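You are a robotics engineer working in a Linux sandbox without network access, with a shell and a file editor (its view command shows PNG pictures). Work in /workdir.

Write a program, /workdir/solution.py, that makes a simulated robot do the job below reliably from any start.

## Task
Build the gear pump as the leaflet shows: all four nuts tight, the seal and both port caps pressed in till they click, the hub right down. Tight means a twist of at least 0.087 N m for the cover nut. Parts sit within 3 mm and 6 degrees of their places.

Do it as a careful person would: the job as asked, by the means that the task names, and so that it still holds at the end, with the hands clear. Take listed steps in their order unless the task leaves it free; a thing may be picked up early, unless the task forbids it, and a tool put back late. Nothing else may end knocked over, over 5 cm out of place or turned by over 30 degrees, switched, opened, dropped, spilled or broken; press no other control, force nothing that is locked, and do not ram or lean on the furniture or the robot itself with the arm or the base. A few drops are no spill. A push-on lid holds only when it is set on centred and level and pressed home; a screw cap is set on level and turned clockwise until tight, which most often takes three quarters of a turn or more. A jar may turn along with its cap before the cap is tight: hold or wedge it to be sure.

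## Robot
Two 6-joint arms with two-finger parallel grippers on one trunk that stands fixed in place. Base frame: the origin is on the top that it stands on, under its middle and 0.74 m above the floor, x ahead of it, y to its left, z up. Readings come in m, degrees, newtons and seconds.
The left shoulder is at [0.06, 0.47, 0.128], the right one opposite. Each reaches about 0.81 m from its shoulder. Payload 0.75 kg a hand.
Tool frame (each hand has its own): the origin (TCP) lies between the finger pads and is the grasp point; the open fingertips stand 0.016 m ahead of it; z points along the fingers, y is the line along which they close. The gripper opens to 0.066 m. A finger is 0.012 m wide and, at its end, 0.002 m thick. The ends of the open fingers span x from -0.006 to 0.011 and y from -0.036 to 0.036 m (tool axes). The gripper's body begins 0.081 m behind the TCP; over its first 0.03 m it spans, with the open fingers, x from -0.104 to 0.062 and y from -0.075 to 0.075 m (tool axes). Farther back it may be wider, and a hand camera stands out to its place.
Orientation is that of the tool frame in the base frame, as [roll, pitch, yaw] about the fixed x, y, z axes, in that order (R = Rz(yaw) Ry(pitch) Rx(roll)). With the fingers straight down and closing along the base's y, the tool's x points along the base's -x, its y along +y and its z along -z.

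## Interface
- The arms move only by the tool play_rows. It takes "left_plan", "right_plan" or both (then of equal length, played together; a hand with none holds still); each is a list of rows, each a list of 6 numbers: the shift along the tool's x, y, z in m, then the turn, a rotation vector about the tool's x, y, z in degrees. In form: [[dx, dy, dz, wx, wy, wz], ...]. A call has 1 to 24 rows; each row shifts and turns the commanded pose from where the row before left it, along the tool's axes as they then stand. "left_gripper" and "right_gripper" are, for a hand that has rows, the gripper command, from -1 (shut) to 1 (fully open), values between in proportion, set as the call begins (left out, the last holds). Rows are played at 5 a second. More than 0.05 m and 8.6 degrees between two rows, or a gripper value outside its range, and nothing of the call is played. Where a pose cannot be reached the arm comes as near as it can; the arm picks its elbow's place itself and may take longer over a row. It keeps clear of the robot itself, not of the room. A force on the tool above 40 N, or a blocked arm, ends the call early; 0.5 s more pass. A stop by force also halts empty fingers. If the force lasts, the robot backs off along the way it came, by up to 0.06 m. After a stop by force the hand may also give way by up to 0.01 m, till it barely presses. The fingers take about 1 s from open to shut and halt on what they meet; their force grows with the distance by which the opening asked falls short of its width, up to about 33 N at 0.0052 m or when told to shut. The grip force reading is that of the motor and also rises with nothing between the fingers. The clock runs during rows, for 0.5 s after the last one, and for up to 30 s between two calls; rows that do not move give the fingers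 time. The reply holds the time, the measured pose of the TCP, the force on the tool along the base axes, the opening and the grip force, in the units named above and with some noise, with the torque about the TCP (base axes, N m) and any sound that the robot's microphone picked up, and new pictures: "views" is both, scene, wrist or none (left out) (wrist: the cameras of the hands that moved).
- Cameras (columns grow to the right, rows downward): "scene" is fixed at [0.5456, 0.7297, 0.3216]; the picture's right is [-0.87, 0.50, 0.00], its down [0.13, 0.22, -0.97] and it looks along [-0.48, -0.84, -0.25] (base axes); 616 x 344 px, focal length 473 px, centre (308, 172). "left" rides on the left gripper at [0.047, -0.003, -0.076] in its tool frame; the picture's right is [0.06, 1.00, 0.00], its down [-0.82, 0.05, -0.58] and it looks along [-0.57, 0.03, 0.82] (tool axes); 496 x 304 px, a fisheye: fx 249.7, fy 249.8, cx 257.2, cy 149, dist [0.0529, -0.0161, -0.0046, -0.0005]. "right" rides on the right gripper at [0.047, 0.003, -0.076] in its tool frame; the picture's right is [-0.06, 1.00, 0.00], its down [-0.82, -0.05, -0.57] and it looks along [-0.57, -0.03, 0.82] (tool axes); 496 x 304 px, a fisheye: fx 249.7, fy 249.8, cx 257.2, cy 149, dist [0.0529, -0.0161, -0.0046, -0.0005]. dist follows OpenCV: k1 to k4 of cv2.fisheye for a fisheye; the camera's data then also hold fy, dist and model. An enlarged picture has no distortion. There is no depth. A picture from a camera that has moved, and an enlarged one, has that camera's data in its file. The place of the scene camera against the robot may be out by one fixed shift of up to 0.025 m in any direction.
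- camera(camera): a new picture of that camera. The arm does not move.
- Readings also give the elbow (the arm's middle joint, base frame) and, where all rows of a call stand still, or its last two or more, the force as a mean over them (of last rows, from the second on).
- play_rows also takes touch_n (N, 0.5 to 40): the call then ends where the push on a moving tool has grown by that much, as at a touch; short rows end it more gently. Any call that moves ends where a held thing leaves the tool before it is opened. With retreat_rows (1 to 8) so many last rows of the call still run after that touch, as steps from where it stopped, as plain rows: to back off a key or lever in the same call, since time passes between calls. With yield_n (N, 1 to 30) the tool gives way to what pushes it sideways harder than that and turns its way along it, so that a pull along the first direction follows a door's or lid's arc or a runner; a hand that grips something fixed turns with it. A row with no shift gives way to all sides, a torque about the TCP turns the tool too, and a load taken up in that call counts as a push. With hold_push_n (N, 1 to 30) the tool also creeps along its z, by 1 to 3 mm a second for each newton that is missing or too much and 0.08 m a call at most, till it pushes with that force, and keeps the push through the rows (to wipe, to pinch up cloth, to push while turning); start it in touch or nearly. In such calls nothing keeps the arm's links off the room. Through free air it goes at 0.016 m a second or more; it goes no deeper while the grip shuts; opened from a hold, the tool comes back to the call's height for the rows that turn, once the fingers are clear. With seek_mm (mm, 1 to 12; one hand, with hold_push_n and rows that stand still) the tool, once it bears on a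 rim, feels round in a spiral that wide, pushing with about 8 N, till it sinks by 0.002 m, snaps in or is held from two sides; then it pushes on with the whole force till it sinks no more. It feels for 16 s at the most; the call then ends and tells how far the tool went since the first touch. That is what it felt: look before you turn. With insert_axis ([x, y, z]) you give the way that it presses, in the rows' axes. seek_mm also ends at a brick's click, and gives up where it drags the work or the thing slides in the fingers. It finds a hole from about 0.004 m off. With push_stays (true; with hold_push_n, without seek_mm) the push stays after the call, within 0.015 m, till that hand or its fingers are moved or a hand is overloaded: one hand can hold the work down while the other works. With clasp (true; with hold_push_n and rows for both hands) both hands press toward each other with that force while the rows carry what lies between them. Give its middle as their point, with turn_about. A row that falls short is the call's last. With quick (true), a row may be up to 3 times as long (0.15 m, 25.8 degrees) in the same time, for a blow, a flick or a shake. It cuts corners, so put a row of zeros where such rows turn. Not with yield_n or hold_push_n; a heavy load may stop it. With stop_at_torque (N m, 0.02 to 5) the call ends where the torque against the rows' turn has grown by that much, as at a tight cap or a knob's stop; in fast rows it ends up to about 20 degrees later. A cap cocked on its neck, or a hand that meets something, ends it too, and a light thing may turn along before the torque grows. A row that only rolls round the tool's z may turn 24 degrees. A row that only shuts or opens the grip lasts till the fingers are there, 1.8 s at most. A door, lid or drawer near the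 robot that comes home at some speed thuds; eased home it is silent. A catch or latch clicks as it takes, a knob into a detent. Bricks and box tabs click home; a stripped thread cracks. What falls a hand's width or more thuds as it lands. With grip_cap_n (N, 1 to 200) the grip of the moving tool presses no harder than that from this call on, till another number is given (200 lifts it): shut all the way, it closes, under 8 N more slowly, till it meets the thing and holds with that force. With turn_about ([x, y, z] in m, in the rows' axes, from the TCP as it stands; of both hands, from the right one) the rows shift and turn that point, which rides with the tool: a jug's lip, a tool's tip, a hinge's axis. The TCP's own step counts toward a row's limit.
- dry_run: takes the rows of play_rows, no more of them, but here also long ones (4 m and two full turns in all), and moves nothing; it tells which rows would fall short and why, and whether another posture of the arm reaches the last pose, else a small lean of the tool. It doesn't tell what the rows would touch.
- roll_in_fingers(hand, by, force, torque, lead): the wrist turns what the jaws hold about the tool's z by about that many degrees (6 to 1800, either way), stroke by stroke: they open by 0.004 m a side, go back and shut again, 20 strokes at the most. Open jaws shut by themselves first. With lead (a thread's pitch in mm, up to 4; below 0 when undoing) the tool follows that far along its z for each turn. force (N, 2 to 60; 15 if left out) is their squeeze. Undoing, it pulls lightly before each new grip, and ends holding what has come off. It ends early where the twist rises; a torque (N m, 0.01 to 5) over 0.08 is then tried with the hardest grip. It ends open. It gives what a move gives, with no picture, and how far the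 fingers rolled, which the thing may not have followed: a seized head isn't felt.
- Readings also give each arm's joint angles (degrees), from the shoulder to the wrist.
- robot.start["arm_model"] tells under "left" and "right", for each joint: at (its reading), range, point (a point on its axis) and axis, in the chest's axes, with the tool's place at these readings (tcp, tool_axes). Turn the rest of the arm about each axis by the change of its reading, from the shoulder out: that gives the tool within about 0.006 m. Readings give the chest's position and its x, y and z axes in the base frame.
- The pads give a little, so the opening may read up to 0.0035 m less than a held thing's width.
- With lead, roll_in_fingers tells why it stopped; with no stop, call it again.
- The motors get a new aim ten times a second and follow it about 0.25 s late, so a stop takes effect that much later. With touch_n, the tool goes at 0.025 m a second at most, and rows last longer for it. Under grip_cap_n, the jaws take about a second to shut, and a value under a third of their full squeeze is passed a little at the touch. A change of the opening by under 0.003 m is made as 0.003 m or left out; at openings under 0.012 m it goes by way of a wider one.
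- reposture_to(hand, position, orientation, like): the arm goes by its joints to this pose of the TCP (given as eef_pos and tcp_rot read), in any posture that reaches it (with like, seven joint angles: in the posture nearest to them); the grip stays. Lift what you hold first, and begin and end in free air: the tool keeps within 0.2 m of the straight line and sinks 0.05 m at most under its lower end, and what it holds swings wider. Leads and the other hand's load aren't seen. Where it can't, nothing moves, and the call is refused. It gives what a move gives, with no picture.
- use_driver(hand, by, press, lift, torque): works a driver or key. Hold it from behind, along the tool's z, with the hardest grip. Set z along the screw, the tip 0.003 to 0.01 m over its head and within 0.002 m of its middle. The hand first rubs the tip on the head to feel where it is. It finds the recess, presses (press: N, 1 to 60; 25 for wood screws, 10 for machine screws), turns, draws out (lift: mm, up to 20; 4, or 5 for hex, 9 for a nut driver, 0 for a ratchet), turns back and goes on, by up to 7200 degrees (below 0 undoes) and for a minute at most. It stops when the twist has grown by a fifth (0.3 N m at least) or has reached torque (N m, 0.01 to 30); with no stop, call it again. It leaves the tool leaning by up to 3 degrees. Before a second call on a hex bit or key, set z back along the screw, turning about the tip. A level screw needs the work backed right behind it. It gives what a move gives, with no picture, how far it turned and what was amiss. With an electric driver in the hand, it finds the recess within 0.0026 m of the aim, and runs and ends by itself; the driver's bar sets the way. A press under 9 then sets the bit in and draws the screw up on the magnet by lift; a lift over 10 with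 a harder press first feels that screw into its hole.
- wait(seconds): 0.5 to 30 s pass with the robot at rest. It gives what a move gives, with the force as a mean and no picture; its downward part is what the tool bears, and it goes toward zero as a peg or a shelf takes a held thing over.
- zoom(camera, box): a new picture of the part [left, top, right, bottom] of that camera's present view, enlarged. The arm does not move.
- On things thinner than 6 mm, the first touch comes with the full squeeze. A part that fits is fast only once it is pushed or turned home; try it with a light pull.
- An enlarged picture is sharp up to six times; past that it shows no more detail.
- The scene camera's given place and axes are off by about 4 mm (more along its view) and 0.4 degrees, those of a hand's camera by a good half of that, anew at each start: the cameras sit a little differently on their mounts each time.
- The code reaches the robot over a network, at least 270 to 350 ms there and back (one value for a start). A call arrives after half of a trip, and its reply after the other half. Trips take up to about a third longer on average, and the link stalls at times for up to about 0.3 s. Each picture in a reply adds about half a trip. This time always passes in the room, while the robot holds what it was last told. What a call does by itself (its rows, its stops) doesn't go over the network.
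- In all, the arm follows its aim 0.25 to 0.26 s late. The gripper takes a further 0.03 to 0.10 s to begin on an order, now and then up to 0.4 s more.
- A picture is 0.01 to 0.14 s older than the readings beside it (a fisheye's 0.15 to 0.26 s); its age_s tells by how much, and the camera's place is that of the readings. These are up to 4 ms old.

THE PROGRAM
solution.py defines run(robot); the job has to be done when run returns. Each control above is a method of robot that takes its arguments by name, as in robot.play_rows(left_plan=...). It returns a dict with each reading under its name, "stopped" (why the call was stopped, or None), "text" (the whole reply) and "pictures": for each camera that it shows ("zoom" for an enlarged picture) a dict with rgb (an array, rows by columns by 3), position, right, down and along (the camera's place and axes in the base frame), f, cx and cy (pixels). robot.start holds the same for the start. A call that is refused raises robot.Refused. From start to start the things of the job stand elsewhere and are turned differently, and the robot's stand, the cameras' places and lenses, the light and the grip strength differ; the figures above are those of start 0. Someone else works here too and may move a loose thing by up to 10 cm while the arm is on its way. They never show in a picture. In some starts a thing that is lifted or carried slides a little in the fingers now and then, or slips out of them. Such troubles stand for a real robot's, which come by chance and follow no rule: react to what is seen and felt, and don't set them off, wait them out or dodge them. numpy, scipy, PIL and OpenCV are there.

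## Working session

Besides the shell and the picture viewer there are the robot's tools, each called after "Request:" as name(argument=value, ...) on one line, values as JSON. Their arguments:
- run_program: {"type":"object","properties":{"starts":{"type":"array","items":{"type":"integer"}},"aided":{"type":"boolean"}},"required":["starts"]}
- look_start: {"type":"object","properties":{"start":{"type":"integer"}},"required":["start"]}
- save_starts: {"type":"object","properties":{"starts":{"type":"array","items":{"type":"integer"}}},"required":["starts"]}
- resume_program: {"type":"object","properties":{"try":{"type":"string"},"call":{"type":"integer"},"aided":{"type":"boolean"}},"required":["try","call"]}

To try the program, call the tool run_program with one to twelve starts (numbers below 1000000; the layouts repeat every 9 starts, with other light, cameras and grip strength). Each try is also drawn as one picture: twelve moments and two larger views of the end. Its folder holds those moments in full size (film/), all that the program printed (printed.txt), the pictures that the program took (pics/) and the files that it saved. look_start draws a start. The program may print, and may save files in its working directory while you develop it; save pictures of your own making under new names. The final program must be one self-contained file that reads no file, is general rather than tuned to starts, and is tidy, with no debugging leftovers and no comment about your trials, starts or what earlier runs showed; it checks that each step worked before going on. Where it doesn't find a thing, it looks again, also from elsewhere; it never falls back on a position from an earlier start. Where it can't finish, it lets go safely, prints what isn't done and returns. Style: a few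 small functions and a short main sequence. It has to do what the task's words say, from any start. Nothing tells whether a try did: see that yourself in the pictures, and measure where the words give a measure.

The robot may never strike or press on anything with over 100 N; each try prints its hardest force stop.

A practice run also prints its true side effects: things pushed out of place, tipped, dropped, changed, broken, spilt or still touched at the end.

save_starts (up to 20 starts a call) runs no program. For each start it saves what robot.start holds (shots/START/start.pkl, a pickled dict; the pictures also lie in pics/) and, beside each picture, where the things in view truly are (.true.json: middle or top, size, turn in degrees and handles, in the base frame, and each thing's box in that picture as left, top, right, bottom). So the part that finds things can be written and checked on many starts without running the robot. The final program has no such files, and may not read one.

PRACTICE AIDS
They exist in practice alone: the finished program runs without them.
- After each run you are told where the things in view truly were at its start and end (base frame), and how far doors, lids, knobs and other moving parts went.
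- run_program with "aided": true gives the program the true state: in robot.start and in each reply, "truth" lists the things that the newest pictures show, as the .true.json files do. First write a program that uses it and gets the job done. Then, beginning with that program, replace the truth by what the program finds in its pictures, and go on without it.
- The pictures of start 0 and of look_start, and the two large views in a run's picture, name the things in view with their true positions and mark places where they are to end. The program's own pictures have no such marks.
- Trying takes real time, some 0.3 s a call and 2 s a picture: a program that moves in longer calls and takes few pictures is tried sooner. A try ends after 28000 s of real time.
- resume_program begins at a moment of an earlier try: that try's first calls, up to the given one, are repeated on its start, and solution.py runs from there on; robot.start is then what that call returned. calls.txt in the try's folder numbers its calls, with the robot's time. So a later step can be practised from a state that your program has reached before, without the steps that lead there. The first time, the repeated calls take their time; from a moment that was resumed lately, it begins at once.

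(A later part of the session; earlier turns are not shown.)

```bash
cd /workdir; cat src/40_arm.py src/50_survey.py
```

```text
# ---------------------------------------------------------------- moving

SAFE_Z = 120.0
STIFFNESS = np.array([0.75, 5.3, 4.3, 0.2, 1.2, 0.2])
LAG = np.array([[-0.3, -1.7, -0.9, 0.1, 0.0, -0.3], [0.3, -0.35, -0.3, 0.1, 0.0, 0.35]])
RUN_UP = np.array([0.6, 0.8, 1.0, 0.0, -1.8, 1.5])
JOINTS = [0, 1, 3, 4, 5, 6]


def downward(x, y, z, azimuth):
    """The tool pointing down with its fingertips at that point and its x axis at that azimuth."""
    return pose(x, y, z + TIP, wz=azimuth) @ pose(wx=180)


class Arm:
    """One arm. Its readings are corrected by a calibration, and its commands allow for the joints' lag."""

    def __init__(self, robot, side):
        self.robot, self.side = robot, side
        self.sign = 1 if side == "left" else -1
        self.facing = 90 * self.sign
        start = robot.start
        model, chest = start["arm_model"][side], frame(start["chest axes"], start["chest position"])
        self.q = self.goal = self.aim = self.rest = np.array(model["at"])[JOINTS]
        self.limits = np.array(model["range"])[JOINTS]
        self.pivots = apply(chest, np.array(model["point"])[JOINTS] * 1000)
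        self.axes = np.array(model["axis"])[JOINTS] @ chest[:3, :3].T
        self.axes /= norm(self.axes, axis=1)[:, None]
        self.rest_tool = chest @ frame(model["tool_axes"], model["tcp"])
        self.lens = {key: value for key, value in start["pictures"][side].items() if key != "rgb"}
        camera = frame([self.lens[axis] for axis in ("right", "down", "along")], self.lens["position"])
        self.given_mount = self.mount = inv(self.rest_tool) @ camera
        self.offset, self.lift = np.zeros(6), 0.0
        self.way, self.trim = np.full(6, 0.5), np.zeros(6)
        self.sightings, self.places = [], {}
        self.command, self.part, self.held = 1.0, None, None
        self.read(start)

    def forward(self, q):
        """The tool's pose at these joint angles, and its change with each of them."""
        chain, axes, pivots = np.eye(4), [], []
        for axis, pivot, angle in zip(self.axes, self.pivots, q - self.rest):
            axes.append(chain[:3, :3] @ axis)
            pivots.append(apply(chain, pivot))
            chain = chain @ pose(*pivot, *axis * angle) @ pose(*-pivot)
        tool = chain @ self.rest_tool
        return tool, np.vstack([np.radians(np.cross(axes, tool[:3, 3] - pivots)).T, np.transpose(axes)])

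    def inverse(self, tool, q):
        q = np.array(q, float)
        for _ in range(40):
            now, slopes = self.forward(q)
            step = np.linalg.lstsq(slopes, np.r_[tool[:3, 3] - now[:3, 3], unpose(tool @ inv(now))[3:]], rcond=1e-4)[0]
            q += step / max(1, abs(step).max() / 25)
            if abs(step).max() < 1e-3:
                break
        q[5] = wrap(q[5])
        return q

    def joints_for(self, tool):
        return self.inverse(pose(z=-self.lift) @ tool, self.q + self.offset) - self.offset

    def true_pose(self, q):
        return pose(z=self.lift) @ self.forward(q + self.offset)[0]

    @property
    def tool(self):
        return self.true_pose(self.q)

    def lag(self, q):
        """How far the command has to lead each joint, going the way it last went."""
        reach = norm((self.forward(q)[0][:3, 3] - self.pivots[1])[:2])
        return (LAG[0] + self.way * (LAG[1] - LAG[0])) * [1, reach / 490, 1, 1, 1, 1] + self.trim

    def read(self, reply):
        self.reply = reply
        turn = Rotation.from_euler("xyz", reply[f"{self.side}_tcp_rot"], degrees=True).as_matrix()
        angles = np.array(reply[f"{self.side}_joint angles"])[JOINTS]
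        self.q = self.inverse(frame(turn.T, reply[f"{self.side}_eef_pos"]), angles)
        self.opening = 1000 * reply[f"{self.side}_gripper_width"]

    def resync(self):
        """Makes the robot's own command a known one again, where the tool now is."""
        self.goal, self.way = self.q, np.full(6, 0.5)
        self.aim = self.q + self.lag(self.q)
        tool = self.forward(self.aim)[0]
        self.read(self.robot.reposture_to(
            hand=self.side, position=(tool[:3, 3] / 1000).tolist(), like=np.insert(self.aim, 2, 0).tolist(),
            orientation=Rotation.from_matrix(tool[:3, :3]).as_euler("xyz", degrees=True).tolist()))

    def send(self, rows, opening=None):
        if opening is not None:
            self.command = float(np.clip(2 * opening / OPEN - 1, -1, 1))
        self.read(self.robot.play_rows(**{f"{self.side}_plan": rows, f"{self.side}_gripper": self.command}))
        reason = self.reply["stopped"]
        if reason:
            self.resync()
            raise Trouble(f"the {self.side} arm was stopped: {reason}")

    def play(self, aims, opening=None):
        """Plays one row to each of these commanded joint angles."""
        for start in range(0, len(aims), 24):
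            tools = [self.forward(q)[0] for q in [self.aim, *aims[start:start + 24]]]
            self.send([(unpose(inv(a) @ b) / [1000, 1000, 1000, 1, 1, 1]).tolist() for a, b in zip(tools, tools[1:])],
                      opening)
            self.aim = aims[start:start + 24][-1]

    def grip(self, opening):
        self.play([self.aim], opening)

    def roll(self, by):
        """Turns the last joint alone, clockwise as seen from behind the hand."""
        count = int(np.ceil(abs(by) / 23))
        self.send([[0, 0, 0, 0, 0, by / count]] * count + [[0] * 6])
        change = np.r_[np.zeros(5), by * np.sign(self.axes[5] @ self.rest_tool[:3, 2])]
        self.aim, self.goal = self.aim + change, self.goal + change

    def course(self, end, pace):
        """The commands that take the tool on a straight line to these joint angles, easing in and out."""
        start, self.goal = self.goal, end
        self.way = np.where(abs(end - start) > 0.15, end > start, self.way)
        a, b = self.forward(start)[0], self.forward(end)[0]
        turn = max(norm(unpose(inv(a) @ b)[3:]), abs(end[5] - start[5]) + abs(end[0] - start[0]))
        count = int(np.ceil(1.35 * max(norm(b[:3, 3] - a[:3, 3]) / pace, turn / 8))) + 1
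        time = np.arange(1, count + 1) / count
        aims = []
        for share in time - 0.3 * np.sin(2 * np.pi * time) / (2 * np.pi):
            q = start + share * (end - start)
            tool = self.forward(q)[0]
            tool[:3, 3] = a[:3, 3] + share * (b[:3, 3] - a[:3, 3])
            q = self.inverse(tool, q)
            aims.append(q + self.lag(q))
        return aims

    def move(self, *tools, pace=30.0, push=0.0, opening=None):
        """Goes through these poses at pace mm a row, and at the last presses down with push newtons."""
        aims = [aim for tool in tools for aim in self.course(self.joints_for(tool), pace)]
        give = np.degrees(self.forward(self.goal)[1][2]) / 1000 / STIFFNESS
        aims += [aims[-1] - force * give for force in np.linspace(0, push, 1 + int(push / 3))]
        self.play(aims, opening)

    def miss(self, tool):
        """How far the fingertips, or the foot of what they hold, are from their place at this pose."""
        return apply(self.tool - tool, self.held[:3, 3] if self.part else (0, 0, TIP))

    def placing(self, seat, height=0.0):
        """The tool's pose that puts the held part that high above the seat."""
        return seat @ pose(z=height) @ inv(self.held)

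    def height_over(self, seat):
        return (inv(seat) @ self.tool @ self.held)[2, 3]

    def arrive(self, tool, tolerance=0.7):
        """Comes down to the pose with every joint moving the same way each time, till it is met closely."""
        goal = self.joints_for(tool)
        for attempt in range(6):
            aims = self.course(goal - RUN_UP, 15) + self.course(goal, 2.5)
            self.play(aims + aims[-1:])
            if norm(self.miss(tool) * (1, 1, 0.5)) < tolerance * (1 + attempt / 5):
                break
            self.trim += 0.6 * (goal - self.q).clip(-0.8, 0.8)

    def travel(self, tool, opening=None):
        """Goes up, across in front of the trunk and down."""
        height = SAFE_Z + (max(self.held[2, 3], TIP) if self.part else TIP)
        here, there = [pose(z=max(height - end[2, 3], 0)) @ end for end in (self.tool, tool)]
        stops = [here] if here[2, 3] > self.tool[2, 3] + 1 else []
        back, front = sorted((here, there), key=lambda end: end[0, 3])
        if back[0, 3] < 100 and front[0, 3] - back[0, 3] > 40:
            stops.append(pose(x=0.8 * (front[0, 3] - back[0, 3])) @ back)
        if there[2, 3] > tool[2, 3] + 1:
            stops.append(there)
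        self.move(*stops, tool, opening=opening)

    def look(self, place, radius, screens=()):
        """An enlarged picture of what lies within radius mm of that place."""
        seen = inv(self.tool @ self.mount) @ place[:, 3]
        half = min(radius / seen[2], 0.7)
        corners = np.array([seen[:2] / seen[2] + np.multiply(side, half) for side in four(1, 1)])
        lens = self.lens
        matrix = np.array([[lens["f"], 0, lens["cx"]], [0, lens["fy"], lens["cy"]], [0, 0, 1]])
        pixels = cv2.fisheye.distortPoints(corners[None], matrix, np.array(lens["dist"], float))[0]
        low, high = np.sort(pixels, 0)[1].clip(0, (470, 280)), np.sort(pixels, 0)[2].clip(24, (496, 304))
        picture = self.robot.zoom(camera=self.side, box=[int(v) for v in (*low, *high)])["pictures"]["zoom"]
        return self.update(View(picture, self.q, fingers(self.opening)[1], screens))

    def update(self, view):
        """Places a view's camera by the present calibration."""
        view.tool = self.true_pose(view.q)
        view.camera = view.tool @ self.mount
        return view

    def note(self, view, shape, place, information):
        """Keeps a sighting of a fixed thing (of the fingers, if the shape is None) and calibrates anew."""
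        variance = inv(information + 1e-4 * np.eye(6)) + np.diag(np.square([0.15, 0.15, 0.2, 0.12, 0.12, 0.08]))
        self.sightings.append((view.q, shape, inv(view.camera) @ place, np.linalg.cholesky(inv(variance)).T))
        if shape:
            self.places.setdefault(shape, level(place))
        self.calibrate()

    def calibrate(self):
        """Finds the joints' offsets, the camera's mount and the fixed things' places that explain all sightings."""
        things = list(self.places)
        heights = [FIXTURE_Z if shape is FIXTURE else 0 for shape in things]

        def misfit(x):
            self.offset, self.mount, self.lift = x[:6], self.given_mount @ pose(*x[6:12]), x[12]
            spots = x[13:].reshape(-1, 4)
            self.places = {shape: pose(*spot[:3], wz=spot[3]) for shape, spot in zip(things, spots)}
            rows = [x[:13] / np.repeat([3, 2.5, 0.3, 4], [6, 3, 3, 1]), (spots[:, 2] - heights) / 1.2]
            for q, shape, seen, weight in self.sightings:
                expected = inv(self.true_pose(q)) @ self.places[shape] if shape else np.eye(4)
                rows.append(weight @ unpose(inv(self.mount @ seen) @ expected))
            return np.concatenate(rows)

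        guess = [self.offset, unpose(inv(self.given_mount) @ self.mount), [self.lift]]
        x = np.concatenate(guess + [[*place[:3, 3], yaw(place)] for place in self.places.values()])
        for _ in range(2):
            rest = misfit(x)
            slopes = np.stack([misfit(x + step) - rest for step in 0.01 * np.eye(len(x))], 1) / 0.01
            step = np.zeros(len(x))
            for robust in (0, 0.25, 0.25, 0.25):
                weighted = slopes.T / np.sqrt(1 + robust * (rest + slopes @ step) ** 2)
                step = -np.linalg.solve(weighted @ slopes, weighted @ rest)
            x = x + step
        self.misfit = misfit(x)


# ---------------------------------------------------------------- finding the fixed things

LOOSE = [6, 6, 6, 4, 4, 4]
BENCH = [(140, 280), (140, 120), (140, -20), (280, 230), (280, 70), (20, 200), (230, -80)]
TRAYS = {"left": [NUT_TRAY], "right": [GEAR_TRAY, CAP_TRAY]}


def look_down(arm, x, y, radius=230):
    """A picture of the bench round that spot, from high up."""
    arm.travel(downward(np.clip(x, 140, 320), np.clip(y + 50 * arm.sign, -330, 330), 220, arm.facing), opening=OPEN)
    return arm.look(pose(x, y), radius)


def find_fingers(arm, views):
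    for view in views:
        shape, bare = fingers(arm.opening)[0], view.hand
        arm.update(view).hand = shape
        place, information = view.fit(shape, view.tool, [4, 4, 4, 0.2, 0.2, 0.2], 4)
        if view.support(shape, place) > 0.75:
            arm.note(view, None, place, information)
        view.hand = bare
    return any(shape is None for _, shape, _, _ in arm.sightings)


def find_fixture(arm, views):
    """Finds the fixture with the arm still uncalibrated, and calibrates on it from close by."""
    fits = []
    for view in views:
        for _, guess in sweep([arm.update(view)], FIXTURE, FIXTURE_Z, view.tool[:2, 3], 200, 2):
            guesses = variants(guess, range(-6, 7, 2), (-8, 0, 8))
            fits.append((*view.search(FIXTURE, guesses, [9, 9, 12, 5, 5, 5], 15), view))
    support, place, view = max(fits, key=first)
    if support < 0.5:
        return False
    arm.note(view, FIXTURE, *view.fit(FIXTURE, place @ pose(wz=wrap(yaw(place), 180) - yaw(place)), LOOSE))
    arm.travel(downward(*arm.places[FIXTURE][:2, 3], SAFE_Z, arm.facing - 40) @ pose(x=25))
    for turn, height in (-40, 82), (40, 78), (0, 78), (0, 40):
        arm.arrive(arm.places[FIXTURE] @ downward(0, 0, height, arm.facing + turn) @ pose(x=20), 3)
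        view = arm.look(arm.places[FIXTURE], 90)
        support, place = view.search(FIXTURE, variants(arm.places[FIXTURE], range(-4, 5, 2), (-4, 0, 4)), LOOSE, 10)
        if support < 0.5:
            return False
        arm.note(view, FIXTURE, *view.fit(FIXTURE, place, LOOSE))
    return True


def find_tray(arm, shape, views):
    """Looks from close by where the tray seems to be, and keeps its place if it is there with its contents."""
    for _, guess in sweep([arm.update(view) for view in views], shape, 0, (130, 170 * arm.sign), 230, 3):
        x, y = guess[:2, 3]
        tool = downward(x, y + arm.sign * (shape.radius - 35), SAFE_Z + 0.3 * shape.radius, arm.facing)
        arm.travel(pose(z=8) @ tool)
        arm.arrive(tool, 3)
        view = arm.look(guess, shape.radius + 25)
        support, place = view.search(shape, variants(guess, np.arange(-4.5, 5, 1.5), (-4, 0, 4)), LOOSE, 10, count=8)
        contents, place = max(((np.mean([view.support(thing, way @ slot) for thing, slot in SLOTS[shape]]), way)
                               for way in variants(place, (0, 180))), key=first)
        if support > 0.5 and contents > 0.2:
            arm.note(view, shape, *view.fit(shape, place, LOOSE))
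            return True
    return False


def survey(arm):
    """Calibrates the arm, and finds the fixture and the trays that it serves."""
    arm.resync()
    views, wanted = [], TRAYS[arm.side]
    for spots in BENCH[:3], BENCH[3:]:
        views += [look_down(arm, x, arm.sign * y) for x, y in spots]
        if find_fingers(arm, views[-len(spots):]) and find_fixture(arm, views):
            wanted = [shape for shape in wanted if not find_tray(arm, shape, views)]
            if not wanted:
                return
    raise Trouble(f"the {arm.side} camera found no fixture or no tray")
```

```bash
cd /workdir; cat src/60_job.py; cat build.sh; cat dev/j.py; ls dev
```

```text
# ---------------------------------------------------------------- the steps

ROUND = range(0, 360, 15)


@dataclass(eq=False)
class Part:
    """A kind of part, with its width between the fingers and the height of their tips above its foot."""
    name: str
    shape: Shape
    width: float
    tips: float
    grips: tuple = ROUND    # the directions that the tool's x may take in the part's frame
    rests: tuple = (0,)     # the heights at which it may be found standing
    pad: float = 3.0        # where along the tool's x it is held


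@dataclass(eq=False)
class Step:
    """Where a part's foot belongs in the fixture, and at what heights it first meets something and is let go."""
    side: str
    part: Part
    seat: tuple
    mouth: float
    stop: float
    finish: object = None


def grasp(part, place, turn):
    return place @ downward(0, 0, part.tips, turn) @ pose(x=-part.pad)


def look_at(arm, shape, place, margin=12, screens=()):
    return arm.look(place @ pose(z=shape.top / 2), max(shape.radius, shape.top / 2) + margin, screens)


def recognise(view, part, guess, reach):
    """The part's place if the picture shows it, and none of its look-alikes, within reach of the guess."""
    shape, large = part.shape, part.width > 50
    turns = range(0, 360, 5) if shape is HUB else (0,) if not shape.period else np.arange(-6, 7, 1.5 if large else 3)
    rises = (-3, 0, 3) if large else (0,)
    support, place = view.search(shape, variants(guess, turns, rises), [3, 3, 3 if large else 0.4, 0.2, 0.2, 8], reach)
    if shape is HUB:
        place = max(variants(place, (0, 120, 240)), key=lambda way: view.support(HUB_FLAT, way))
    rivals = [view.support(rival, way) for rival in (PLATE, CASE, COVER) if large and rival is not shape
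              for way in variants(place, (0, 180), [shape.top - rival.top])]
    return place if support > max([0.4] + rivals) else None


def leads(job, arm, part):
    """Places where the part may be. It looks round only as far as it has to."""
    for tray_shape, slot in job.slots.get(part.shape, [])[:1]:
        job.slots[part.shape].pop(0)
        yield arm.places[tray_shape] @ slot
    spots = [(x, arm.sign * y, 230) for x, y in BENCH]
    if part.shape is NUT:
        spots = [(*apply(arm.places[NUT_TRAY], (x, y, 0))[:2], 75) for x in (10, 110, -90) for y in (-47, 47, -140, 140)]
    for x, y, radius in spots:
        view = look_down(arm, x, y, radius)
        found = [lead for height in part.rests for lead in sweep([view], part.shape, height, (x, y), radius, 3)]
        for _, guess in sorted(found, key=first, reverse=True)[:4]:
            if norm(guess[:2, 3] - arm.places[FIXTURE][:2, 3]) > 60:
                place = recognise(view, part, guess, 5)
                if place is not None:
                    yield place


def obstacles(arm, view, place):
    """What stands near a small part on the nut tray, as upright rods: x, y, radius and top."""
    if NUT_TRAY not in arm.places:
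        return []
    tray_place = arm.places[NUT_TRAY]
    rods = [(*apply(tray_place, (s * x, y, top)), radius) for x, y in PEGS for s in (1, -1)
            for radius, top in ((4.6, 16), (2.7, 23))]
    for score, other in sweep([view], NUT, tray_place[2, 3] + 8, place[:2, 3], 22, 4):
        if score > 0.35:
            rods.append((*apply(other, (0, 0, 9)), 6))
    return [(x, y, radius, top) for x, y, top, radius in rods if norm((x, y) - place[:2, 3]) > 5]


def clearance(tool, opening, rods):
    corners = np.array([finger(opening, side, up) for side in (1, -1) for up in range(0, 18, 2)])
    points = apply(tool, np.vstack(np.vstack(np.linspace(corners[:, :2], corners[:, 2:], 7))))
    return min([9.0] + [np.min(norm(points[points[:, 2] < top + 1, :2] - (x, y), axis=1) - radius, initial=9)
                        for x, y, radius, top in rods])


def squared(held, part):
    """The part's place in the fingers once they have centred it and lie flat on it."""
    upright = pose(wx=180) @ held
    turn = yaw(upright) if part.grips is ROUND else min((-g for g in part.grips), key=lambda g: abs(wrap(g - yaw(upright))))
    lean = np.degrees(np.arctan2(upright[0, 2], upright[2, 2]))
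    return pose(wx=180) @ pose(upright[0, 3], 0, upright[2, 3], wy=lean) @ pose(wz=turn)


def pick(arm, part, guess, seat):
    """Takes the part if it is near the guess, in a grip that suits the seat."""
    shape, opening = part.shape, min(part.width + (7 if part.shape is NUT else 12), OPEN)
    above = pose(z=shape.top - part.tips + 3)
    arm.travel(downward(*guess[:2, 3], guess[2, 3] + shape.top + 25, arm.facing), opening=OPEN)
    view = look_at(arm, shape, guess, 24)
    place = recognise(view, part, guess, 10)
    if place is None:
        return False
    rods = obstacles(arm, view, place) if part.width < 20 else []
    turn = min(part.grips, key=lambda turn: abs(wrap(yaw(place) + turn - arm.facing))
               + abs(wrap(yaw(seat) + turn - arm.facing, shape.period or 1))
               + 80 * max(2.5 - clearance(grasp(part, place, turn), opening, rods), 0))
    arm.move(pose(z=14) @ above @ grasp(part, place, turn), opening=opening)
    arm.arrive(above @ grasp(part, place, turn), 1.0)
    view = look_at(arm, shape, place)
    support, place = view.search(shape, [place], [2, 2, 0.4, 0.2, 0.2, 3], 3)
    if support < 0.35:
        return False
    tool = grasp(part, place, turn)
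    arm.move(tool, pace=3)
    if arm.miss(tool)[2] < 2.5:
        arm.grip(0)
        if -3.5 < arm.opening - part.width < 1.5:
            arm.part, arm.held = part, squared(inv(arm.tool) @ place, part)
            arm.move(pose(z=25) @ tool, pace=4)
            return True
        arm.grip(opening)
    arm.move(above @ tool, pace=5)
    return False


def look_in_hand(arm):
    """Corrects the held part's place in the fingers by a picture."""
    shape, expected = arm.part.shape, arm.tool @ arm.held
    view = look_at(arm, shape, expected, 16)
    pads = view.tool @ pose(arm.part.pad, 0, TIP - 4, wx=90)
    place = view.fit(shape, expected, [1, 0.4, 0.3, 0.3, 2, 0.7], about=pads)[0]
    leans = [pads @ pose(wz=lean) @ inv(pads) @ expected for lean in range(-20, 21, 4)]
    support, slid = view.search(shape, leans, [3, 3, 0.3, 0.3, 2, 5], 10, about=pads)
    arm.held = inv(view.tool) @ (slid if support > view.support(shape, place) + 0.15 else place)


def lower(arm, seat, height, stop):
    """Takes the held part down its seat's axis. Tells whether it got to the stop."""
    pace = 1.5
    while height > stop:
        height = max(height - 5.5 * pace, stop)
        arm.move(arm.placing(seat, height), pace=pace)
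        if arm.miss(arm.placing(seat, height))[2] > 2:
            return False
        pace = 2.2
    return True


HOPS = [(0, 0), *polar(1.2, np.array([0, 120, 240, 60, 180, 300])), *polar(2.3, np.arange(30, 360, 60))]


def insert(arm, step, seat):
    """Feels the held part onto its seat, beside the first aim if need be. Gives the aim that took it."""
    mouth, stop = step.mouth - step.seat[2], step.stop - step.seat[2]
    arm.travel(arm.placing(seat, max(mouth + 15, STUD_TOP + 5 - step.seat[2] - step.part.tips)))
    for hop in HOPS:
        look_in_hand(arm)
        aim = pose(*hop) @ seat
        arm.arrive(arm.placing(aim, mouth + 2))
        if lower(arm, aim, mouth + 2, stop) and (not step.finish or step.finish(arm, aim)):
            return aim
        arm.move(arm.placing(aim, mouth + 6), pace=4)
    raise Trouble(f"the {step.part.name} does not go in")


def let_go(arm):
    width, arm.part = arm.part.width, None
    arm.grip(min(width + 8, OPEN))
    arm.move(pose(z=max(SAFE_Z - 5 + TIP - arm.tool[2, 3], 20)) @ arm.true_pose(arm.goal), pace=8)


def settle(arm, seat):
    """Sets the part down with a light push."""
    arm.move(arm.placing(seat), push=6)
    arm.move(arm.placing(seat, arm.height_over(seat)))
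    return True


def press(arm, seat):
    """Pushes the part home, as hard as it takes."""
    for force in 6, 12, 18, 24, 30, 30:
        arm.move(arm.placing(seat, arm.height_over(seat) - 0.5), push=force)
        say("   press", force, arm.height_over(seat))
    arm.move(arm.placing(seat, arm.height_over(seat)))
    return arm.height_over(seat) < 3


def screw(arm, seat):
    """Runs the nut down its stud with the fingers, half a turn at a time, till it is tight."""
    arm.move(arm.placing(seat, 6), pace=1, push=3)
    arm.roll(wrap(yaw(arm.tool) - 60))
    arm.part, part = None, arm.part
    arm.grip(18)
    arm.move(pose(z=3) @ downward(*seat[:3, 3], 60), pace=2)
    arm.way = np.full(6, 0.5)
    arm.play([arm.goal + arm.lag(arm.goal)])
    turned, idle, twist = 0, [0.07], 0
    while turned < 3600:
        arm.roll(-180)
        arm.grip(0)
        width, end = arm.opening, turned + 180
        while turned < end:
            by = min(end - turned, 180 if turned < 1440 else 30 if twist < 0.04 else 8)
            arm.roll(by)
            turned += by
            reading = arm.reply[f"{arm.side}_wrist_torque"][2]
            twist = reading - np.median(idle)
            say("   nut", turned, reading, arm.opening, apply(inv(seat) @ arm.tool, (0, 0, TIP)))
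            if twist > 0.15 or twist > 0.07 and arm.opening > width + 0.35:
                arm.roll(-3)
                arm.part = part
                return True
            if twist < 0.04:
                idle.append(reading)
        arm.grip(18)
    raise Trouble("the nut does not come tight")


DOWELS = Part("dowel", DOWEL, 8, 32)
PLATES = Part("wear plate", PLATE, 56, -1, (90, 270), (16, 0))
GEAR_CASE = Part("gear case", CASE, 56, 4, (90, 270))
DRIVE_GEAR = Part("drive gear", DRIVE, 12, 48)
IDLER_GEAR = Part("idler gear", IDLER, 12, 36)
FRONT_COVER = Part("front cover", COVER, 56, 4, (90, 270))
WASHERS = Part("washer", WASHER, 16.7, -1)
NUTS = Part("nut", NUT, 10, 1.5, range(30, 360, 60), (8, 16, 0), 0)

STEPS = [
    *(Step("right", DOWELS, (x, 0, -14), 0, -13, settle) for x in (DOWEL_X, -DOWEL_X)),
    Step("right", PLATES, (0, 0, 0), STUD_TOP, 2),
    Step("right", GEAR_CASE, (0, 0, 4), STUD_TOP, 4, settle),
    Step("right", DRIVE_GEAR, (0, 0.3 - GEAR_Y, -9), 11, -8, settle),
    Step("right", IDLER_GEAR, (0, GEAR_Y - 0.4, -9), 11, -5),
    Step("right", PLATES, (0, 0, 24), SHAFT_TOP, 26),
    Step("left", FRONT_COVER, (0, 0, 28), SHAFT_TOP, 28, settle),
    *(Step("left", WASHERS, (x, y, 48), STUD_TOP, 51) for x, y in STUDS),
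    *(Step("left", NUTS, (x, y, 51), STUD_TOP, 58, screw) for x, y in STUDS),
    Step("right", Part("red cap", RED_CAP, 15.6, 8), (-PORT_X, PORT_Y, 43), 48, 47.5, press),
    Step("right", Part("blue cap", BLUE_CAP, 17.6, 8), (PORT_X, PORT_Y, 43), 48, 47.5, press),
    Step("right", Part("seal", SEAL, 22, 10), (0, -GEAR_Y, 40), SHAFT_TOP, 47.5, press),
    Step("left", Part("hub", HUB, 29.3, 4), (0, -GEAR_Y, 57.3), SHAFT_TOP, 67, press),
]


# ---------------------------------------------------------------- the job

class Job:
    """The arms, what is still in the trays, and what has been fitted (in the fixture's frame)."""

    def __init__(self, robot):
        self.arms = {side: Arm(robot, side) for side in ("left", "right")}
        self.busy, self.fitted, self.slots = None, {}, {}
        for tray_shape, slots in SLOTS.items():
            for shape, slot in slots:
                self.slots.setdefault(shape, []).append((tray_shape, slot))

    def use(self, side):
        """Parks the other arm and gives this one; with no side, parks both."""
        if self.busy and self.busy.side != side:
            self.busy.travel(downward(300, 430 * self.busy.sign, 200, self.busy.facing), opening=OPEN)
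        self.busy = self.arms.get(side)
        return self.busy

    def screens(self, arm):
        base = arm.places[FIXTURE]
        return [(FIXTURE, base)] + [(step.part.shape, base @ place) for step, place in self.fitted.items()]

    def seat(self, arm, step):
        """The step's seat as this arm finds it. The idler and the hub are turned to suit the drive gear."""
        drive = sum(yaw(place) for done, place in self.fitted.items() if done.part is DRIVE_GEAR)
        return arm.places[FIXTURE] @ pose(*step.seat, wz={IDLER: 15 - drive, HUB: drive}.get(step.part.shape, 0))


def check(job, arm, step, seat):
    """Looks at the seat, and gives the part's place if it is seen on the seat's axis."""
    shape = step.part.shape
    arm.move(downward(*seat[:2, 3], SAFE_Z - 5, arm.facing) @ pose(x=10), opening=OPEN)
    view = look_at(arm, shape, seat, 20, job.screens(arm))
    guesses = variants(seat, range(-6, 7, 3) if shape.period else (0,), np.arange(0, step.mouth - step.seat[2] + 1, 2))
    support, place = view.search(shape, guesses, [0.5, 0.5, 2, 0.3, 0.3, 4], 0.8)
    say("CHECK", step.part.name, support, unpose(inv(seat) @ place))
    return place


def install(job, step):
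    arm, part = job.use(step.side), step.part
    seat = job.seat(arm, step)
    if not any(pick(arm, part, guess, seat) for guess in leads(job, arm, part)):
        raise Trouble(f"no {part.name} could be found and taken")
    swing = wrap(arm.facing + (15 if part is NUTS else 0) - yaw(arm.placing(seat)))
    seat = seat @ pose(wz=swing - wrap(swing, part.shape.period or 1))
    insert(arm, step, seat)
    let_go(arm)
    job.fitted[step] = inv(arm.places[FIXTURE]) @ pose(*seat[:3, 3], wz=yaw(check(job, arm, step, seat)))


def run(robot):
    job = Job(robot)
    for side in job.arms:
        survey(job.use(side))
    for step in STEPS:
        install(job, step)
    job.use(None)
#!/bin/bash
# build.sh [test.py] : dev build (with harness); build.sh final : clean build
cd /workdir
if [ "$1" = final ]; then cat src/[0-9]*.py > solution.py; else
cat src/[0-9]*.py | sed 's/^def run(robot)/def main(robot)/' > solution.py; cat dev/harness.py "$@" >> solution.py; fi
python3 -m py_compile solution.py && wc -l solution.py
_i0=install
def install(job,step):
    snap(job);say('STEP',STEPS.index(step),step.part.name,'t',SPY.clock);_i0(job,step)
_m0=main
def main(robot):
    job=restore()
    if job is None: return _m0(robot)
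    for a in job.arms.values(): a.read(robot.start)
    for step in STEPS:
        if step not in job.fitted: install(job,step)
    job.use(None)
a1.py
a2.py
a3.py
a4.py
base0.py
c1.py
c2.py
g1.py
g2.py
g3.py
g4.py
harness.py
j.py
k1.py
k2.py
k3.py
kin0.py
lib.py
m0.py
m1.py
m2.py
m3.py
m4.py
m5.py
mkstate.py
plot.py
s1.py
s2.py
s3.py
s4.py
state.py
sum.py
t1.py
t2.py
t3.py
t4.py
t5.py
t6.py
t7.py
u1.py
u2.py
u3.py
u4.py
u5.py
u6.py
ub.py
vt.py
```

```bash
cd /workdir; cat dev/harness.py; cat dev/mkstate.py; cat tr.sh; cat dev/sum.py; cat dev/a3.py; cat dev/lib.py; ls runs shots
```

```text
# ---------------------------------------------------------------- dev harness
import pickle as _pk, time as _tm, traceback as _tb, base64 as _b64, zlib as _zl
np.set_printoptions(precision=2,suppress=True,linewidth=200)
LOG=[];EV=[];TXT=[]
def say(*a): TXT.append(' '.join(str(np.round(x,2)) if isinstance(x,(float,np.ndarray,np.floating)) else str(x) for x in a))
def sname(s): return next((k for k,v in globals().items() if v is s and k.isupper()),'fingers' if s is not None else 'None')
class Spy:
    def __init__(s,r): s._r=r;s.start=r.start;s.Refused=r.Refused;s.n=0;s.clock=r.start.get('clock',0)
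    def __getattr__(s,k):
        def f(**kw):
            s.n+=1
            try: r=getattr(s._r,k)(**kw)
            except s.Refused as e: say('REFUSED',k,e);LOG.append(dict(call=k,kw=kw,n=s.n,refused=str(e)));raise
            LOG.append(dict(call=k,kw=kw,n=s.n,r=r));s.clock=r.get('clock',s.clock)
            if k not in('zoom','camera','dry_run'):
                ex=[l for l in r['text'].split('\n') if not l.startswith(('clock','left_','right_','chest','left joints','right joints'))]
                if ex: say('   #',s.n,k,' | '.join(ex)[:400])
            return r
        return f
def _wrap(cls,name,after):
    f=getattr(cls,name)
    def g(self,*a,**k):
        r=f(self,*a,**k);after(self,r,*a,**k);return r
    setattr(cls,name,g)
def _rep(arm,tag,T,k):
    e=arm.miss(T);R=arm.reply;h=arm.side
    say(f'  {arm.robot.n} t{arm.robot.clock} {h[0]} {tag}',np.round(apply(T,(0,0,16)),1),'err',np.round(e,1),np.round(unpose(arm.tool@inv(T))[3:],1),'F',R[h+'_force'],'w',round(arm.opening,1),{a:b for a,b in k.items() if a in('push',)} or '')
    EV.append(dict(ev='move',tag=tag,n=arm.robot.n,side=h,goal=arm.goal,q=arm.q,aim=arm.aim,way=arm.way,k=k,T=T,tool=arm.tool))
def _moved(arm,r,*tools,**k): _rep(arm,'mv',tools[-1],k)
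def _arrived(arm,r,tool,*a,**k): _rep(arm,'ARR',tool,k)
def _gripped(arm,r,o,**k): say(f'  {arm.robot.n} grip {o:.1f} -> w {arm.opening:.1f} f',arm.reply[arm.side+'_grasp_force'],np.round(apply(arm.tool,(0,0,16)),1))
_wrap(Arm,'arrive',_arrived);_wrap(Arm,'grip',_gripped)
def _looked(arm,v,*a,**k):
    v.n=arm.robot.n;say(f'  {v.n} look f{v.focal:.0f}');EV.append(dict(ev='look',n=v.n,side=arm.side,camera=v.camera,tool=v.tool,q=v.q,opening=arm.opening,at=a[0],screens=[(sname(s),p) for s,p in v.screens]))
DEPTH=[0]
def _rec(v,shape,guess,place,tag):
    EV.append(dict(ev='fit',n=v.n,shape=sname(shape),guess=guess,place=place,camera=v.camera,tool=v.tool,opening=getattr(v,'opening',66),screens=[(sname(s),p) for s,p in v.screens]))
    u=unpose(level(place));say(f'    {tag}@{v.n}',sname(shape),np.round(u[[0,1,2,5]],1),'d',np.round(unpose(inv(guess)@place),1),'sup',v.support(shape,place))
def _fitted(v,r,shape,place,*a,**k):
    if sname(shape)!='fingers' and not DEPTH[0]: _rec(v,shape,place,r[0],'fit')
_s0=View.search
def _s1(v,shape,guesses,*a,**k):
    DEPTH[0]+=1
    try: r=_s0(v,shape,guesses,*a,**k)
    finally: DEPTH[0]-=1
    _rec(v,shape,guesses[len(guesses)//2],r[1],'search');return r
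View.search=_s1
def _noted(arm,r,*a): say('    cal',arm.offset,unpose(inv(arm.given_mount)@arm.mount),float(arm.lift),'last',np.round(arm.misfit[-6:],1),'rms',float(arm.misfit.std()))
_wrap(Arm,'move',_moved);_wrap(Arm,'look',_looked);_wrap(View,'fit',_fitted);_wrap(Arm,'note',_noted)
_l0=Arm.look
def _l1(arm,*a,**k):
    v=_l0(arm,*a,**k);v.opening=arm.opening;return v
Arm.look=_l1
import io as _io
STATE=None;SNAPS={}
class _P(_pk.Pickler):
    def persistent_id(s,o):
        if o is SPY: return 'SPY'
        if type(o).__name__=='Step': return ('STEP',STEPS.index(o))
        if type(o).__name__=='Part': return ('PART',[x.part for x in STEPS].index(o))
        if type(o).__name__=='Shape':
            n=sname(o);return n if n!='fingers' else None
        if isinstance(o,type) and o.__name__ in('Arm','View','Shape','Part','Job'): return o.__name__
class _U(_pk.Unpickler):
    def persistent_load(s,n): return globals()[n] if isinstance(n,str) else STEPS[n[1]] if n[0]=='STEP' else STEPS[n[1]].part
def snap(obj):
    b=_io.BytesIO();_P(b).dump(obj);SNAPS[SPY.n]=_zl.compress(b.getvalue());say('SNAP',SPY.n)
def restore(): return _U(_io.BytesIO(_zl.decompress(STATE['snap']))).load() if STATE and STATE.get('snap') else None
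def dump():
    _pk.dump(dict(log=LOG,ev=EV,start=SPY.start,snaps=SNAPS),open('log.pkl','wb'));open('trace.txt','w').write('\n'.join(TXT)+'\n')
def run(robot):
    global SPY,STATE
    SPY=Spy(robot);t=_tm.time()
    if robot.start['clock']>0:
        STATE=_pk.loads(_zl.decompress(_b64.b64decode(STATE_B64)));SPY.n=STATE['n']
        SPY.start=dict(STATE['start'],**{k:v for k,v in robot.start.items() if k not in('pictures','arm_model')})
    try: main(SPY)
    except Exception: print(_tb.format_exc()[-900:]);say(_tb.format_exc())
    finally: print('calls',SPY.n,'clock',SPY.clock,'real',round(_tm.time()-t));dump()
import sys,glob,pickle,zlib,base64
L=pickle.load(open(glob.glob(f'/workdir/runs/{sys.argv[1]}*/log.pkl')[0],'rb'));n=int(sys.argv[2])
st=dict(L['start']);st['pictures']={k:{a:b for a,b in p.items() if a!='rgb'} for k,p in st['pictures'].items()}
s=base64.b64encode(zlib.compress(pickle.dumps(dict(start=st,n=n,snap=L.get('snaps',{}).get(n))))).decode()
open('/workdir/dev/state.py','w').write(f'STATE_B64="{s}"\n');print(len(s),sorted(L.get('snaps',{})))
#!/bin/bash
# compact trace: tr.sh RUN [sed-range] 
sed -n "${2:-1,\$}p" /workdir/runs/$1*/trace.txt | sed -E 's/  */ /g; s/\[ /[/g; s/ \]/]/g; s/-0\. /0 /g; s/\. / /g; s/\.\]/]/g; s/,//g; s/ t[0-9.]+ / /' | cut -c1-${3:-170}
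import sys,glob,re
def c(s): return re.sub(r'\[ ','[',re.sub(r' +',' ',s)).replace('-0. ','0 ').replace('. ',' ').replace('.]',']').replace(' ]',']')
for run in sys.argv[1:]:
  for d in sorted(glob.glob(f'/workdir/runs/{run}*')):
    print('==',d.split('/')[-1]);T=open(d+'/trace.txt').read()
    for blk in T.split('\nSTEP ')[1:]:
        L=blk.split('\n');o=L[0];held=False;pre=[];hand=[];arr=0
        for l in L:
            m=re.search(r'(fit|search)@(\d+) (\w+) .* d (\[.*\]) sup ([-\d.]+)',l)
            if 'grip 0.0' in l and not held: held=True;w=re.search(r'w ([\d.]+)',l)[1];pre.append('w'+w)
            if m and not held and m[1]=='search': pre.append(m[5])
            if m and held and m[1]=='fit': hand.append(c(m[4])+m[5])
            if l.startswith('CHECK'): hand.append('CHK '+c(l[l.index(' 0.'):]) if ' 0.' in l else l)
            if re.search('#|TROUBLE',l): hand.append(c(l)[:110])
        print(o,' '.join(pre[-5:]),'|',' '.join(hand)[:330])
from lib import *
L=load(sys.argv[1]);sheet(L,[int(a) for a in sys.argv[3:]],4,int(sys.argv[2]))
"""loads the source pieces for offline work"""
import glob,pickle,sys,os,time
sys.path.insert(0,'/workdir')
from mont import mont
from scipy.optimize import least_squares
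for _f in sorted(glob.glob('/workdir/src/[0-9]*.py')): exec(compile(open(_f).read(),_f,'exec'))
np.set_printoptions(precision=2,suppress=True,linewidth=200)
def load(run): return pickle.load(open(glob.glob(f'/workdir/runs/{run}*/log.pkl')[0],'rb'))
def camT(p): return frame([p['right'],p['down'],p['along']],p['position'])
def draw(v,shape,T,sc=1,col=(255,0,255),im=None):
    if im is None: im=cv2.resize(v.rgb,None,fx=sc,fy=sc,interpolation=cv2.INTER_CUBIC)
    for u in (v.project(T,v.visible(shape,T)[:,:3])+.5)*sc-.5:
        x,y=int(round(u[0])),int(round(u[1]));im[y:y+1+(sc>1),x:x+1+(sc>1)]=col
    return im
def crop(v,im,T,r,sc,size=480,z=0):
    c=(v.project(T,np.array([0,0,z]))+.5)*sc;h=r*v.scale(T)*sc
    M=np.array([[size/2/h,0,size/2-c[0]*size/2/h],[0,size/2/h,size/2-c[1]*size/2/h]]);return cv2.warpAffine(im,M,(size,size),flags=cv2.INTER_CUBIC)
def overlay(v,items,T,r,size=480,z=0,text=''):
    """crop round T with the edge samples drawn afterwards"""
    im=crop(v,v.rgb,T,r,1,size,z);c=v.project(T,np.array([0,0,z]));k=size/2/(r*v.scale(T))
    for (shape,P),col in zip(items,[(255,0,255),(255,255,0),(0,255,255),(255,80,0)]*9):
        for u in (v.project(P,v.visible(shape,P)[:,:3])-c-.5)*k+size/2: cv2.circle(im,(int(round(u[0])),int(round(u[1]))),1,col,-1)
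    cv2.putText(im,text,(4,16),0,.5,(255,255,0),1);return im
def bundle(views,Ts,model,par,free,spread,widths=(4,3,2,1.5,1.2,1,1,1,1),prior=1.0):
    par=dict(par);p0=dict(par);Ts=list(Ts);T0=list(Ts);n=len(Ts)
    for w in widths:
        S=model(par);obs=[]
        for v,T in zip(views,Ts):
            eye=apply(inv(T),v.camera[:3,3]);H=S.hulls;S.hulls=[];allr=S.samples(eye);S.hulls=H;vis=v.visible(S,T)
            idx=np.array([np.abs(allr-r).sum(1).argmin() for r in vis]);px,nn=v.normals(T,vis);o,wt=v.offsets(px,nn,w);obs.append((idx,px+o[:,None]*nn,nn,np.sqrt(wt)/w,eye,len(allr),allr))
        dR=[]
        for k in free:
            d=[]
            for sg in(1e-3,-1e-3):
                S2=model(dict(par,**{k:par[k]+sg}));S2.hulls=[];d=[S2.samples(o[4]) for o in obs]
                if all(len(a)==o[5] for a,o in zip(d,obs)): d=[(a-o[6])[:,:3]/sg for a,o in zip(d,obs)];break
            dR.append(d)
        def f(x):
            r=[]
            for i,(v,T,o) in enumerate(zip(views,Ts,obs)):
                P=o[6][:,:3]+sum(x[6*n+j]*dR[j][i] for j in range(len(free)));TT=T@pose(*x[6*i:6*i+6])
                r+=[((v.project(TT,P[o[0]])-o[1])*o[2]).sum(1)*o[3],unpose(inv(T0[i])@TT)/spread]
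            return np.r_[np.concatenate(r),[(par[k]+x[6*n+j]-p0[k])/prior for j,k in enumerate(free)]]
        s=least_squares(f,np.zeros(6*n+len(free)),max_nfev=4)
        for j,k in enumerate(free): par[k]+=s.x[6*n+j]
        Ts=[T@pose(*s.x[6*i:6*i+6]) for i,T in enumerate(Ts)]
    print({k:round(float(par[k]),2) for k in free},'support',[round(v.support(model(par),T),2) for v,T in zip(views,Ts)]);return Ts,par
def views(L):
    R={e['n']:e for e in L['log']};V={}
    for e in L['ev']:
        if e['ev']=='look':
            v=View(R[e['n']]['r']['pictures']['zoom'],e['q'],fingers(e['opening'])[1],[(globals()[s],p) for s,p in e['screens']]);v.camera,v.tool,v.at,v.opening,v.n=e['camera'],e['tool'],e['at'],e['opening'],e['n'];V[e['n']]=v
    return V
def fits(L,n): return [e for e in L['ev'] if e['ev']=='fit' and e['n']==n]
def sheet(L,ns,cols=4,size=300,out='/tmp/a.png',dots=True):
    V=views(L);ims=[]
    for n in ns:
        v=V[n];im=cv2.resize(v.rgb,(size,size),interpolation=cv2.INTER_AREA);k=size/v.rgb.shape[0]
        last={}
        for e in fits(L,n): last[e['shape']]=e
        for e,col in zip(last.values() if dots else (),[(255,0,255),(0,255,255),(255,255,0)]*3):
            for u in (v.project(e['place'],v.visible(globals()[e['shape']],e['place'])[:,:3])+.5)*k: im[int(u[1]),int(u[0])]=col
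        cv2.putText(im,str(n),(3,14),0,.5,(255,255,0),1);ims.append(im)
    mont(ims,out,cols)
def recal(L,side,V,good=0.7,verbose=True,start=None,skip=()):
    class Rb: start=L['start']
    arm=Arm(Rb,side);mine=[e['n'] for e in L['ev'] if e['ev']=='look' and e['side']==side];arm.opening=V[mine[0]].opening
    find_fingers(arm,[V[n] for n in mine[:3]]);done=set();cal=arm.calibrate;k=0;arm.ns=[]
    for e in L['ev'][::1]:
        if e['ev']!='fit' or e['n'] not in mine or (e['n'],e['shape']) in done or e['n'] in skip or not e['shape'].endswith(('FIXTURE','TRAY')): continue
        v=V[e['n']];S=globals()[e['shape']];v.camera,v.tool=e['camera'],e['tool']
        if v.support(S,e['place'])<good or len(v.visible(S,e['place']))<100: continue
        done.add((e['n'],e['shape']));P,I=v.fit(S,e['place'],LOOSE);k+=1;arm.calibrate=cal if k<3 else (lambda:0);arm.note(v,S,P,I);arm.ns.append(e['n'])
    cal();cal()
    if verbose: print(side,arm.offset,round(arm.lift,1),unpose(inv(arm.given_mount)@arm.mount),{n:unpose(p)[[0,1,2,5]] for n in globals() for s,p in arm.places.items() if globals()[n] is s and n.isupper()})
    arm.shift={}
    for n in mine:
        old=next(e for e in L['ev'] if e['ev']=='look' and e['n']==n)['camera'];arm.update(V[n]);D=arm.shift[n]=V[n].camera@inv(old);V[n].screens=[(s,D@p) for s,p in V[n].screens]
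    return arm
def shared(V,ns,T,model,par,free,spread=(.25,.25,.25,.15,.15,.4),widths=(6,4,3,2,1.5,1.2,1.2),prior=1.0):
    """one common place (x,y,yaw free via ox,oy,oa) for several views"""
    def m(p):
        S=model(p);P=pose(p['ox'],p['oy'],0,wz=p['oa']);S2=Shape([np.c_[apply(P,S.edges[:,:3]),S.edges[:,3:]@P[:3,:3].T]],[(*apply(P,(x,y,0))[:2],r,a,b) for x,y,r,a,b in S.rods]);S2.hulls=[np.c_[h[:,:3]@P[:3,:3].T,h[:,3]-h[:,:3]@P[:3,:3].T@P[:3,3]] for h in S.hulls];return S2
    Ts,p=bundle([V[n] for n in ns],[T]*len(ns),m,dict(par,ox=0,oy=0,oa=0),free+['ox','oy','oa'],np.array(spread),widths,prior)
    return [t@pose(p['ox'],p['oy'],0,wz=p['oa']) for t in Ts],p
runs:
002_start1
003_start0
004_start0
005_start7
006_start0
007_start3
008_start11
008_start12
009_start0
010_start0
011_start1
012_start0
013_start0
014_start0
015_start0
016_start0
017_start0
018_start0
019_start4
020_start4
020_start5
021_start0
021_start4
021_start5
021_start8

shots:
0
1
2
3
4
5
6
7
8
```

View /workdir/start0/pics/000_scene.png

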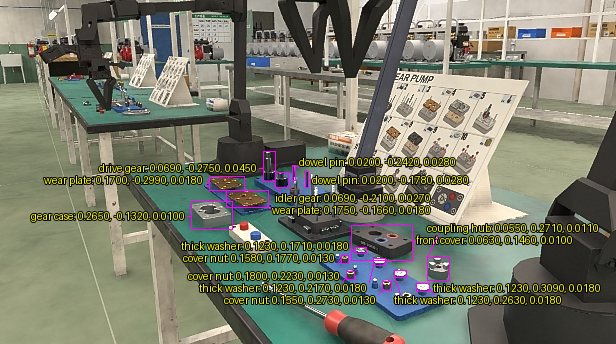

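```bash
cd /workdir; ls runs/021_start4 runs/021_start4/film | head -40; grep -n "SNAP\|^STEP" runs/021_start4/trace.txt | paste - - | cut -c1-90; echo; grep -n "SNAP\|^STEP" runs/021_start8/trace.txt | paste - - | cut -c1-90 | tail -5
```

```text
runs/021_start4:
calls.txt
film
film.png
log.pkl
pics
printed.txt
solution.py
trace.txt

runs/021_start4/film:
00_0s.png
01_59s.png
02_125s.png
03_203s.png
04_326s.png
05_505s.png
06_700s.png
07_918s.png
08_1131s.png
09_1394s.png
10_1715s.png
11_2068s.png
96:SNAP 46	97:STEP 0 dowel t 117.7
123:SNAP 69	124:STEP 1 dowel t 174.5
150:SNAP 90	151:STEP 2 wear plate t 224.1
182:SNAP 116	183:STEP 3 gear case t 292.1
217:SNAP 145	218:STEP 4 drive gear t 370.0
245:SNAP 171	246:STEP 5 idler gear t 434.1
270:SNAP 192	271:STEP 6 wear plate t 486.2
310:SNAP 227	311:STEP 7 front cover t 579.9
348:SNAP 257	349:STEP 8 washer t 659.2
373:SNAP 277	374:STEP 9 washer t 703.8
398:SNAP 296	399:STEP 10 washer t 746.7
423:SNAP 315	424:STEP 11 washer t 790.3
448:SNAP 335	449:STEP 12 nut t 838.4
551:SNAP 449	552:STEP 13 nut t 1059.4
644:SNAP 553	645:STEP 14 nut t 1260.6
760:SNAP 672	761:STEP 15 nut t 1497.1
887:SNAP 800	888:STEP 16 red cap t 1750.0
926:SNAP 832	927:STEP 17 blue cap t 1833.7
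964:SNAP 860	965:STEP 18 seal t 1903.5

690:SNAP 588	691:STEP 14 nut t 1331.9
813:SNAP 714	814:STEP 15 nut t 1584.6
927:SNAP 834	928:STEP 16 red cap t 1824.6
1010:SNAP 900	1011:STEP 17 blue cap t 1998.9
1048:SNAP 924	1049:STEP 18 seal t 2053.6
```

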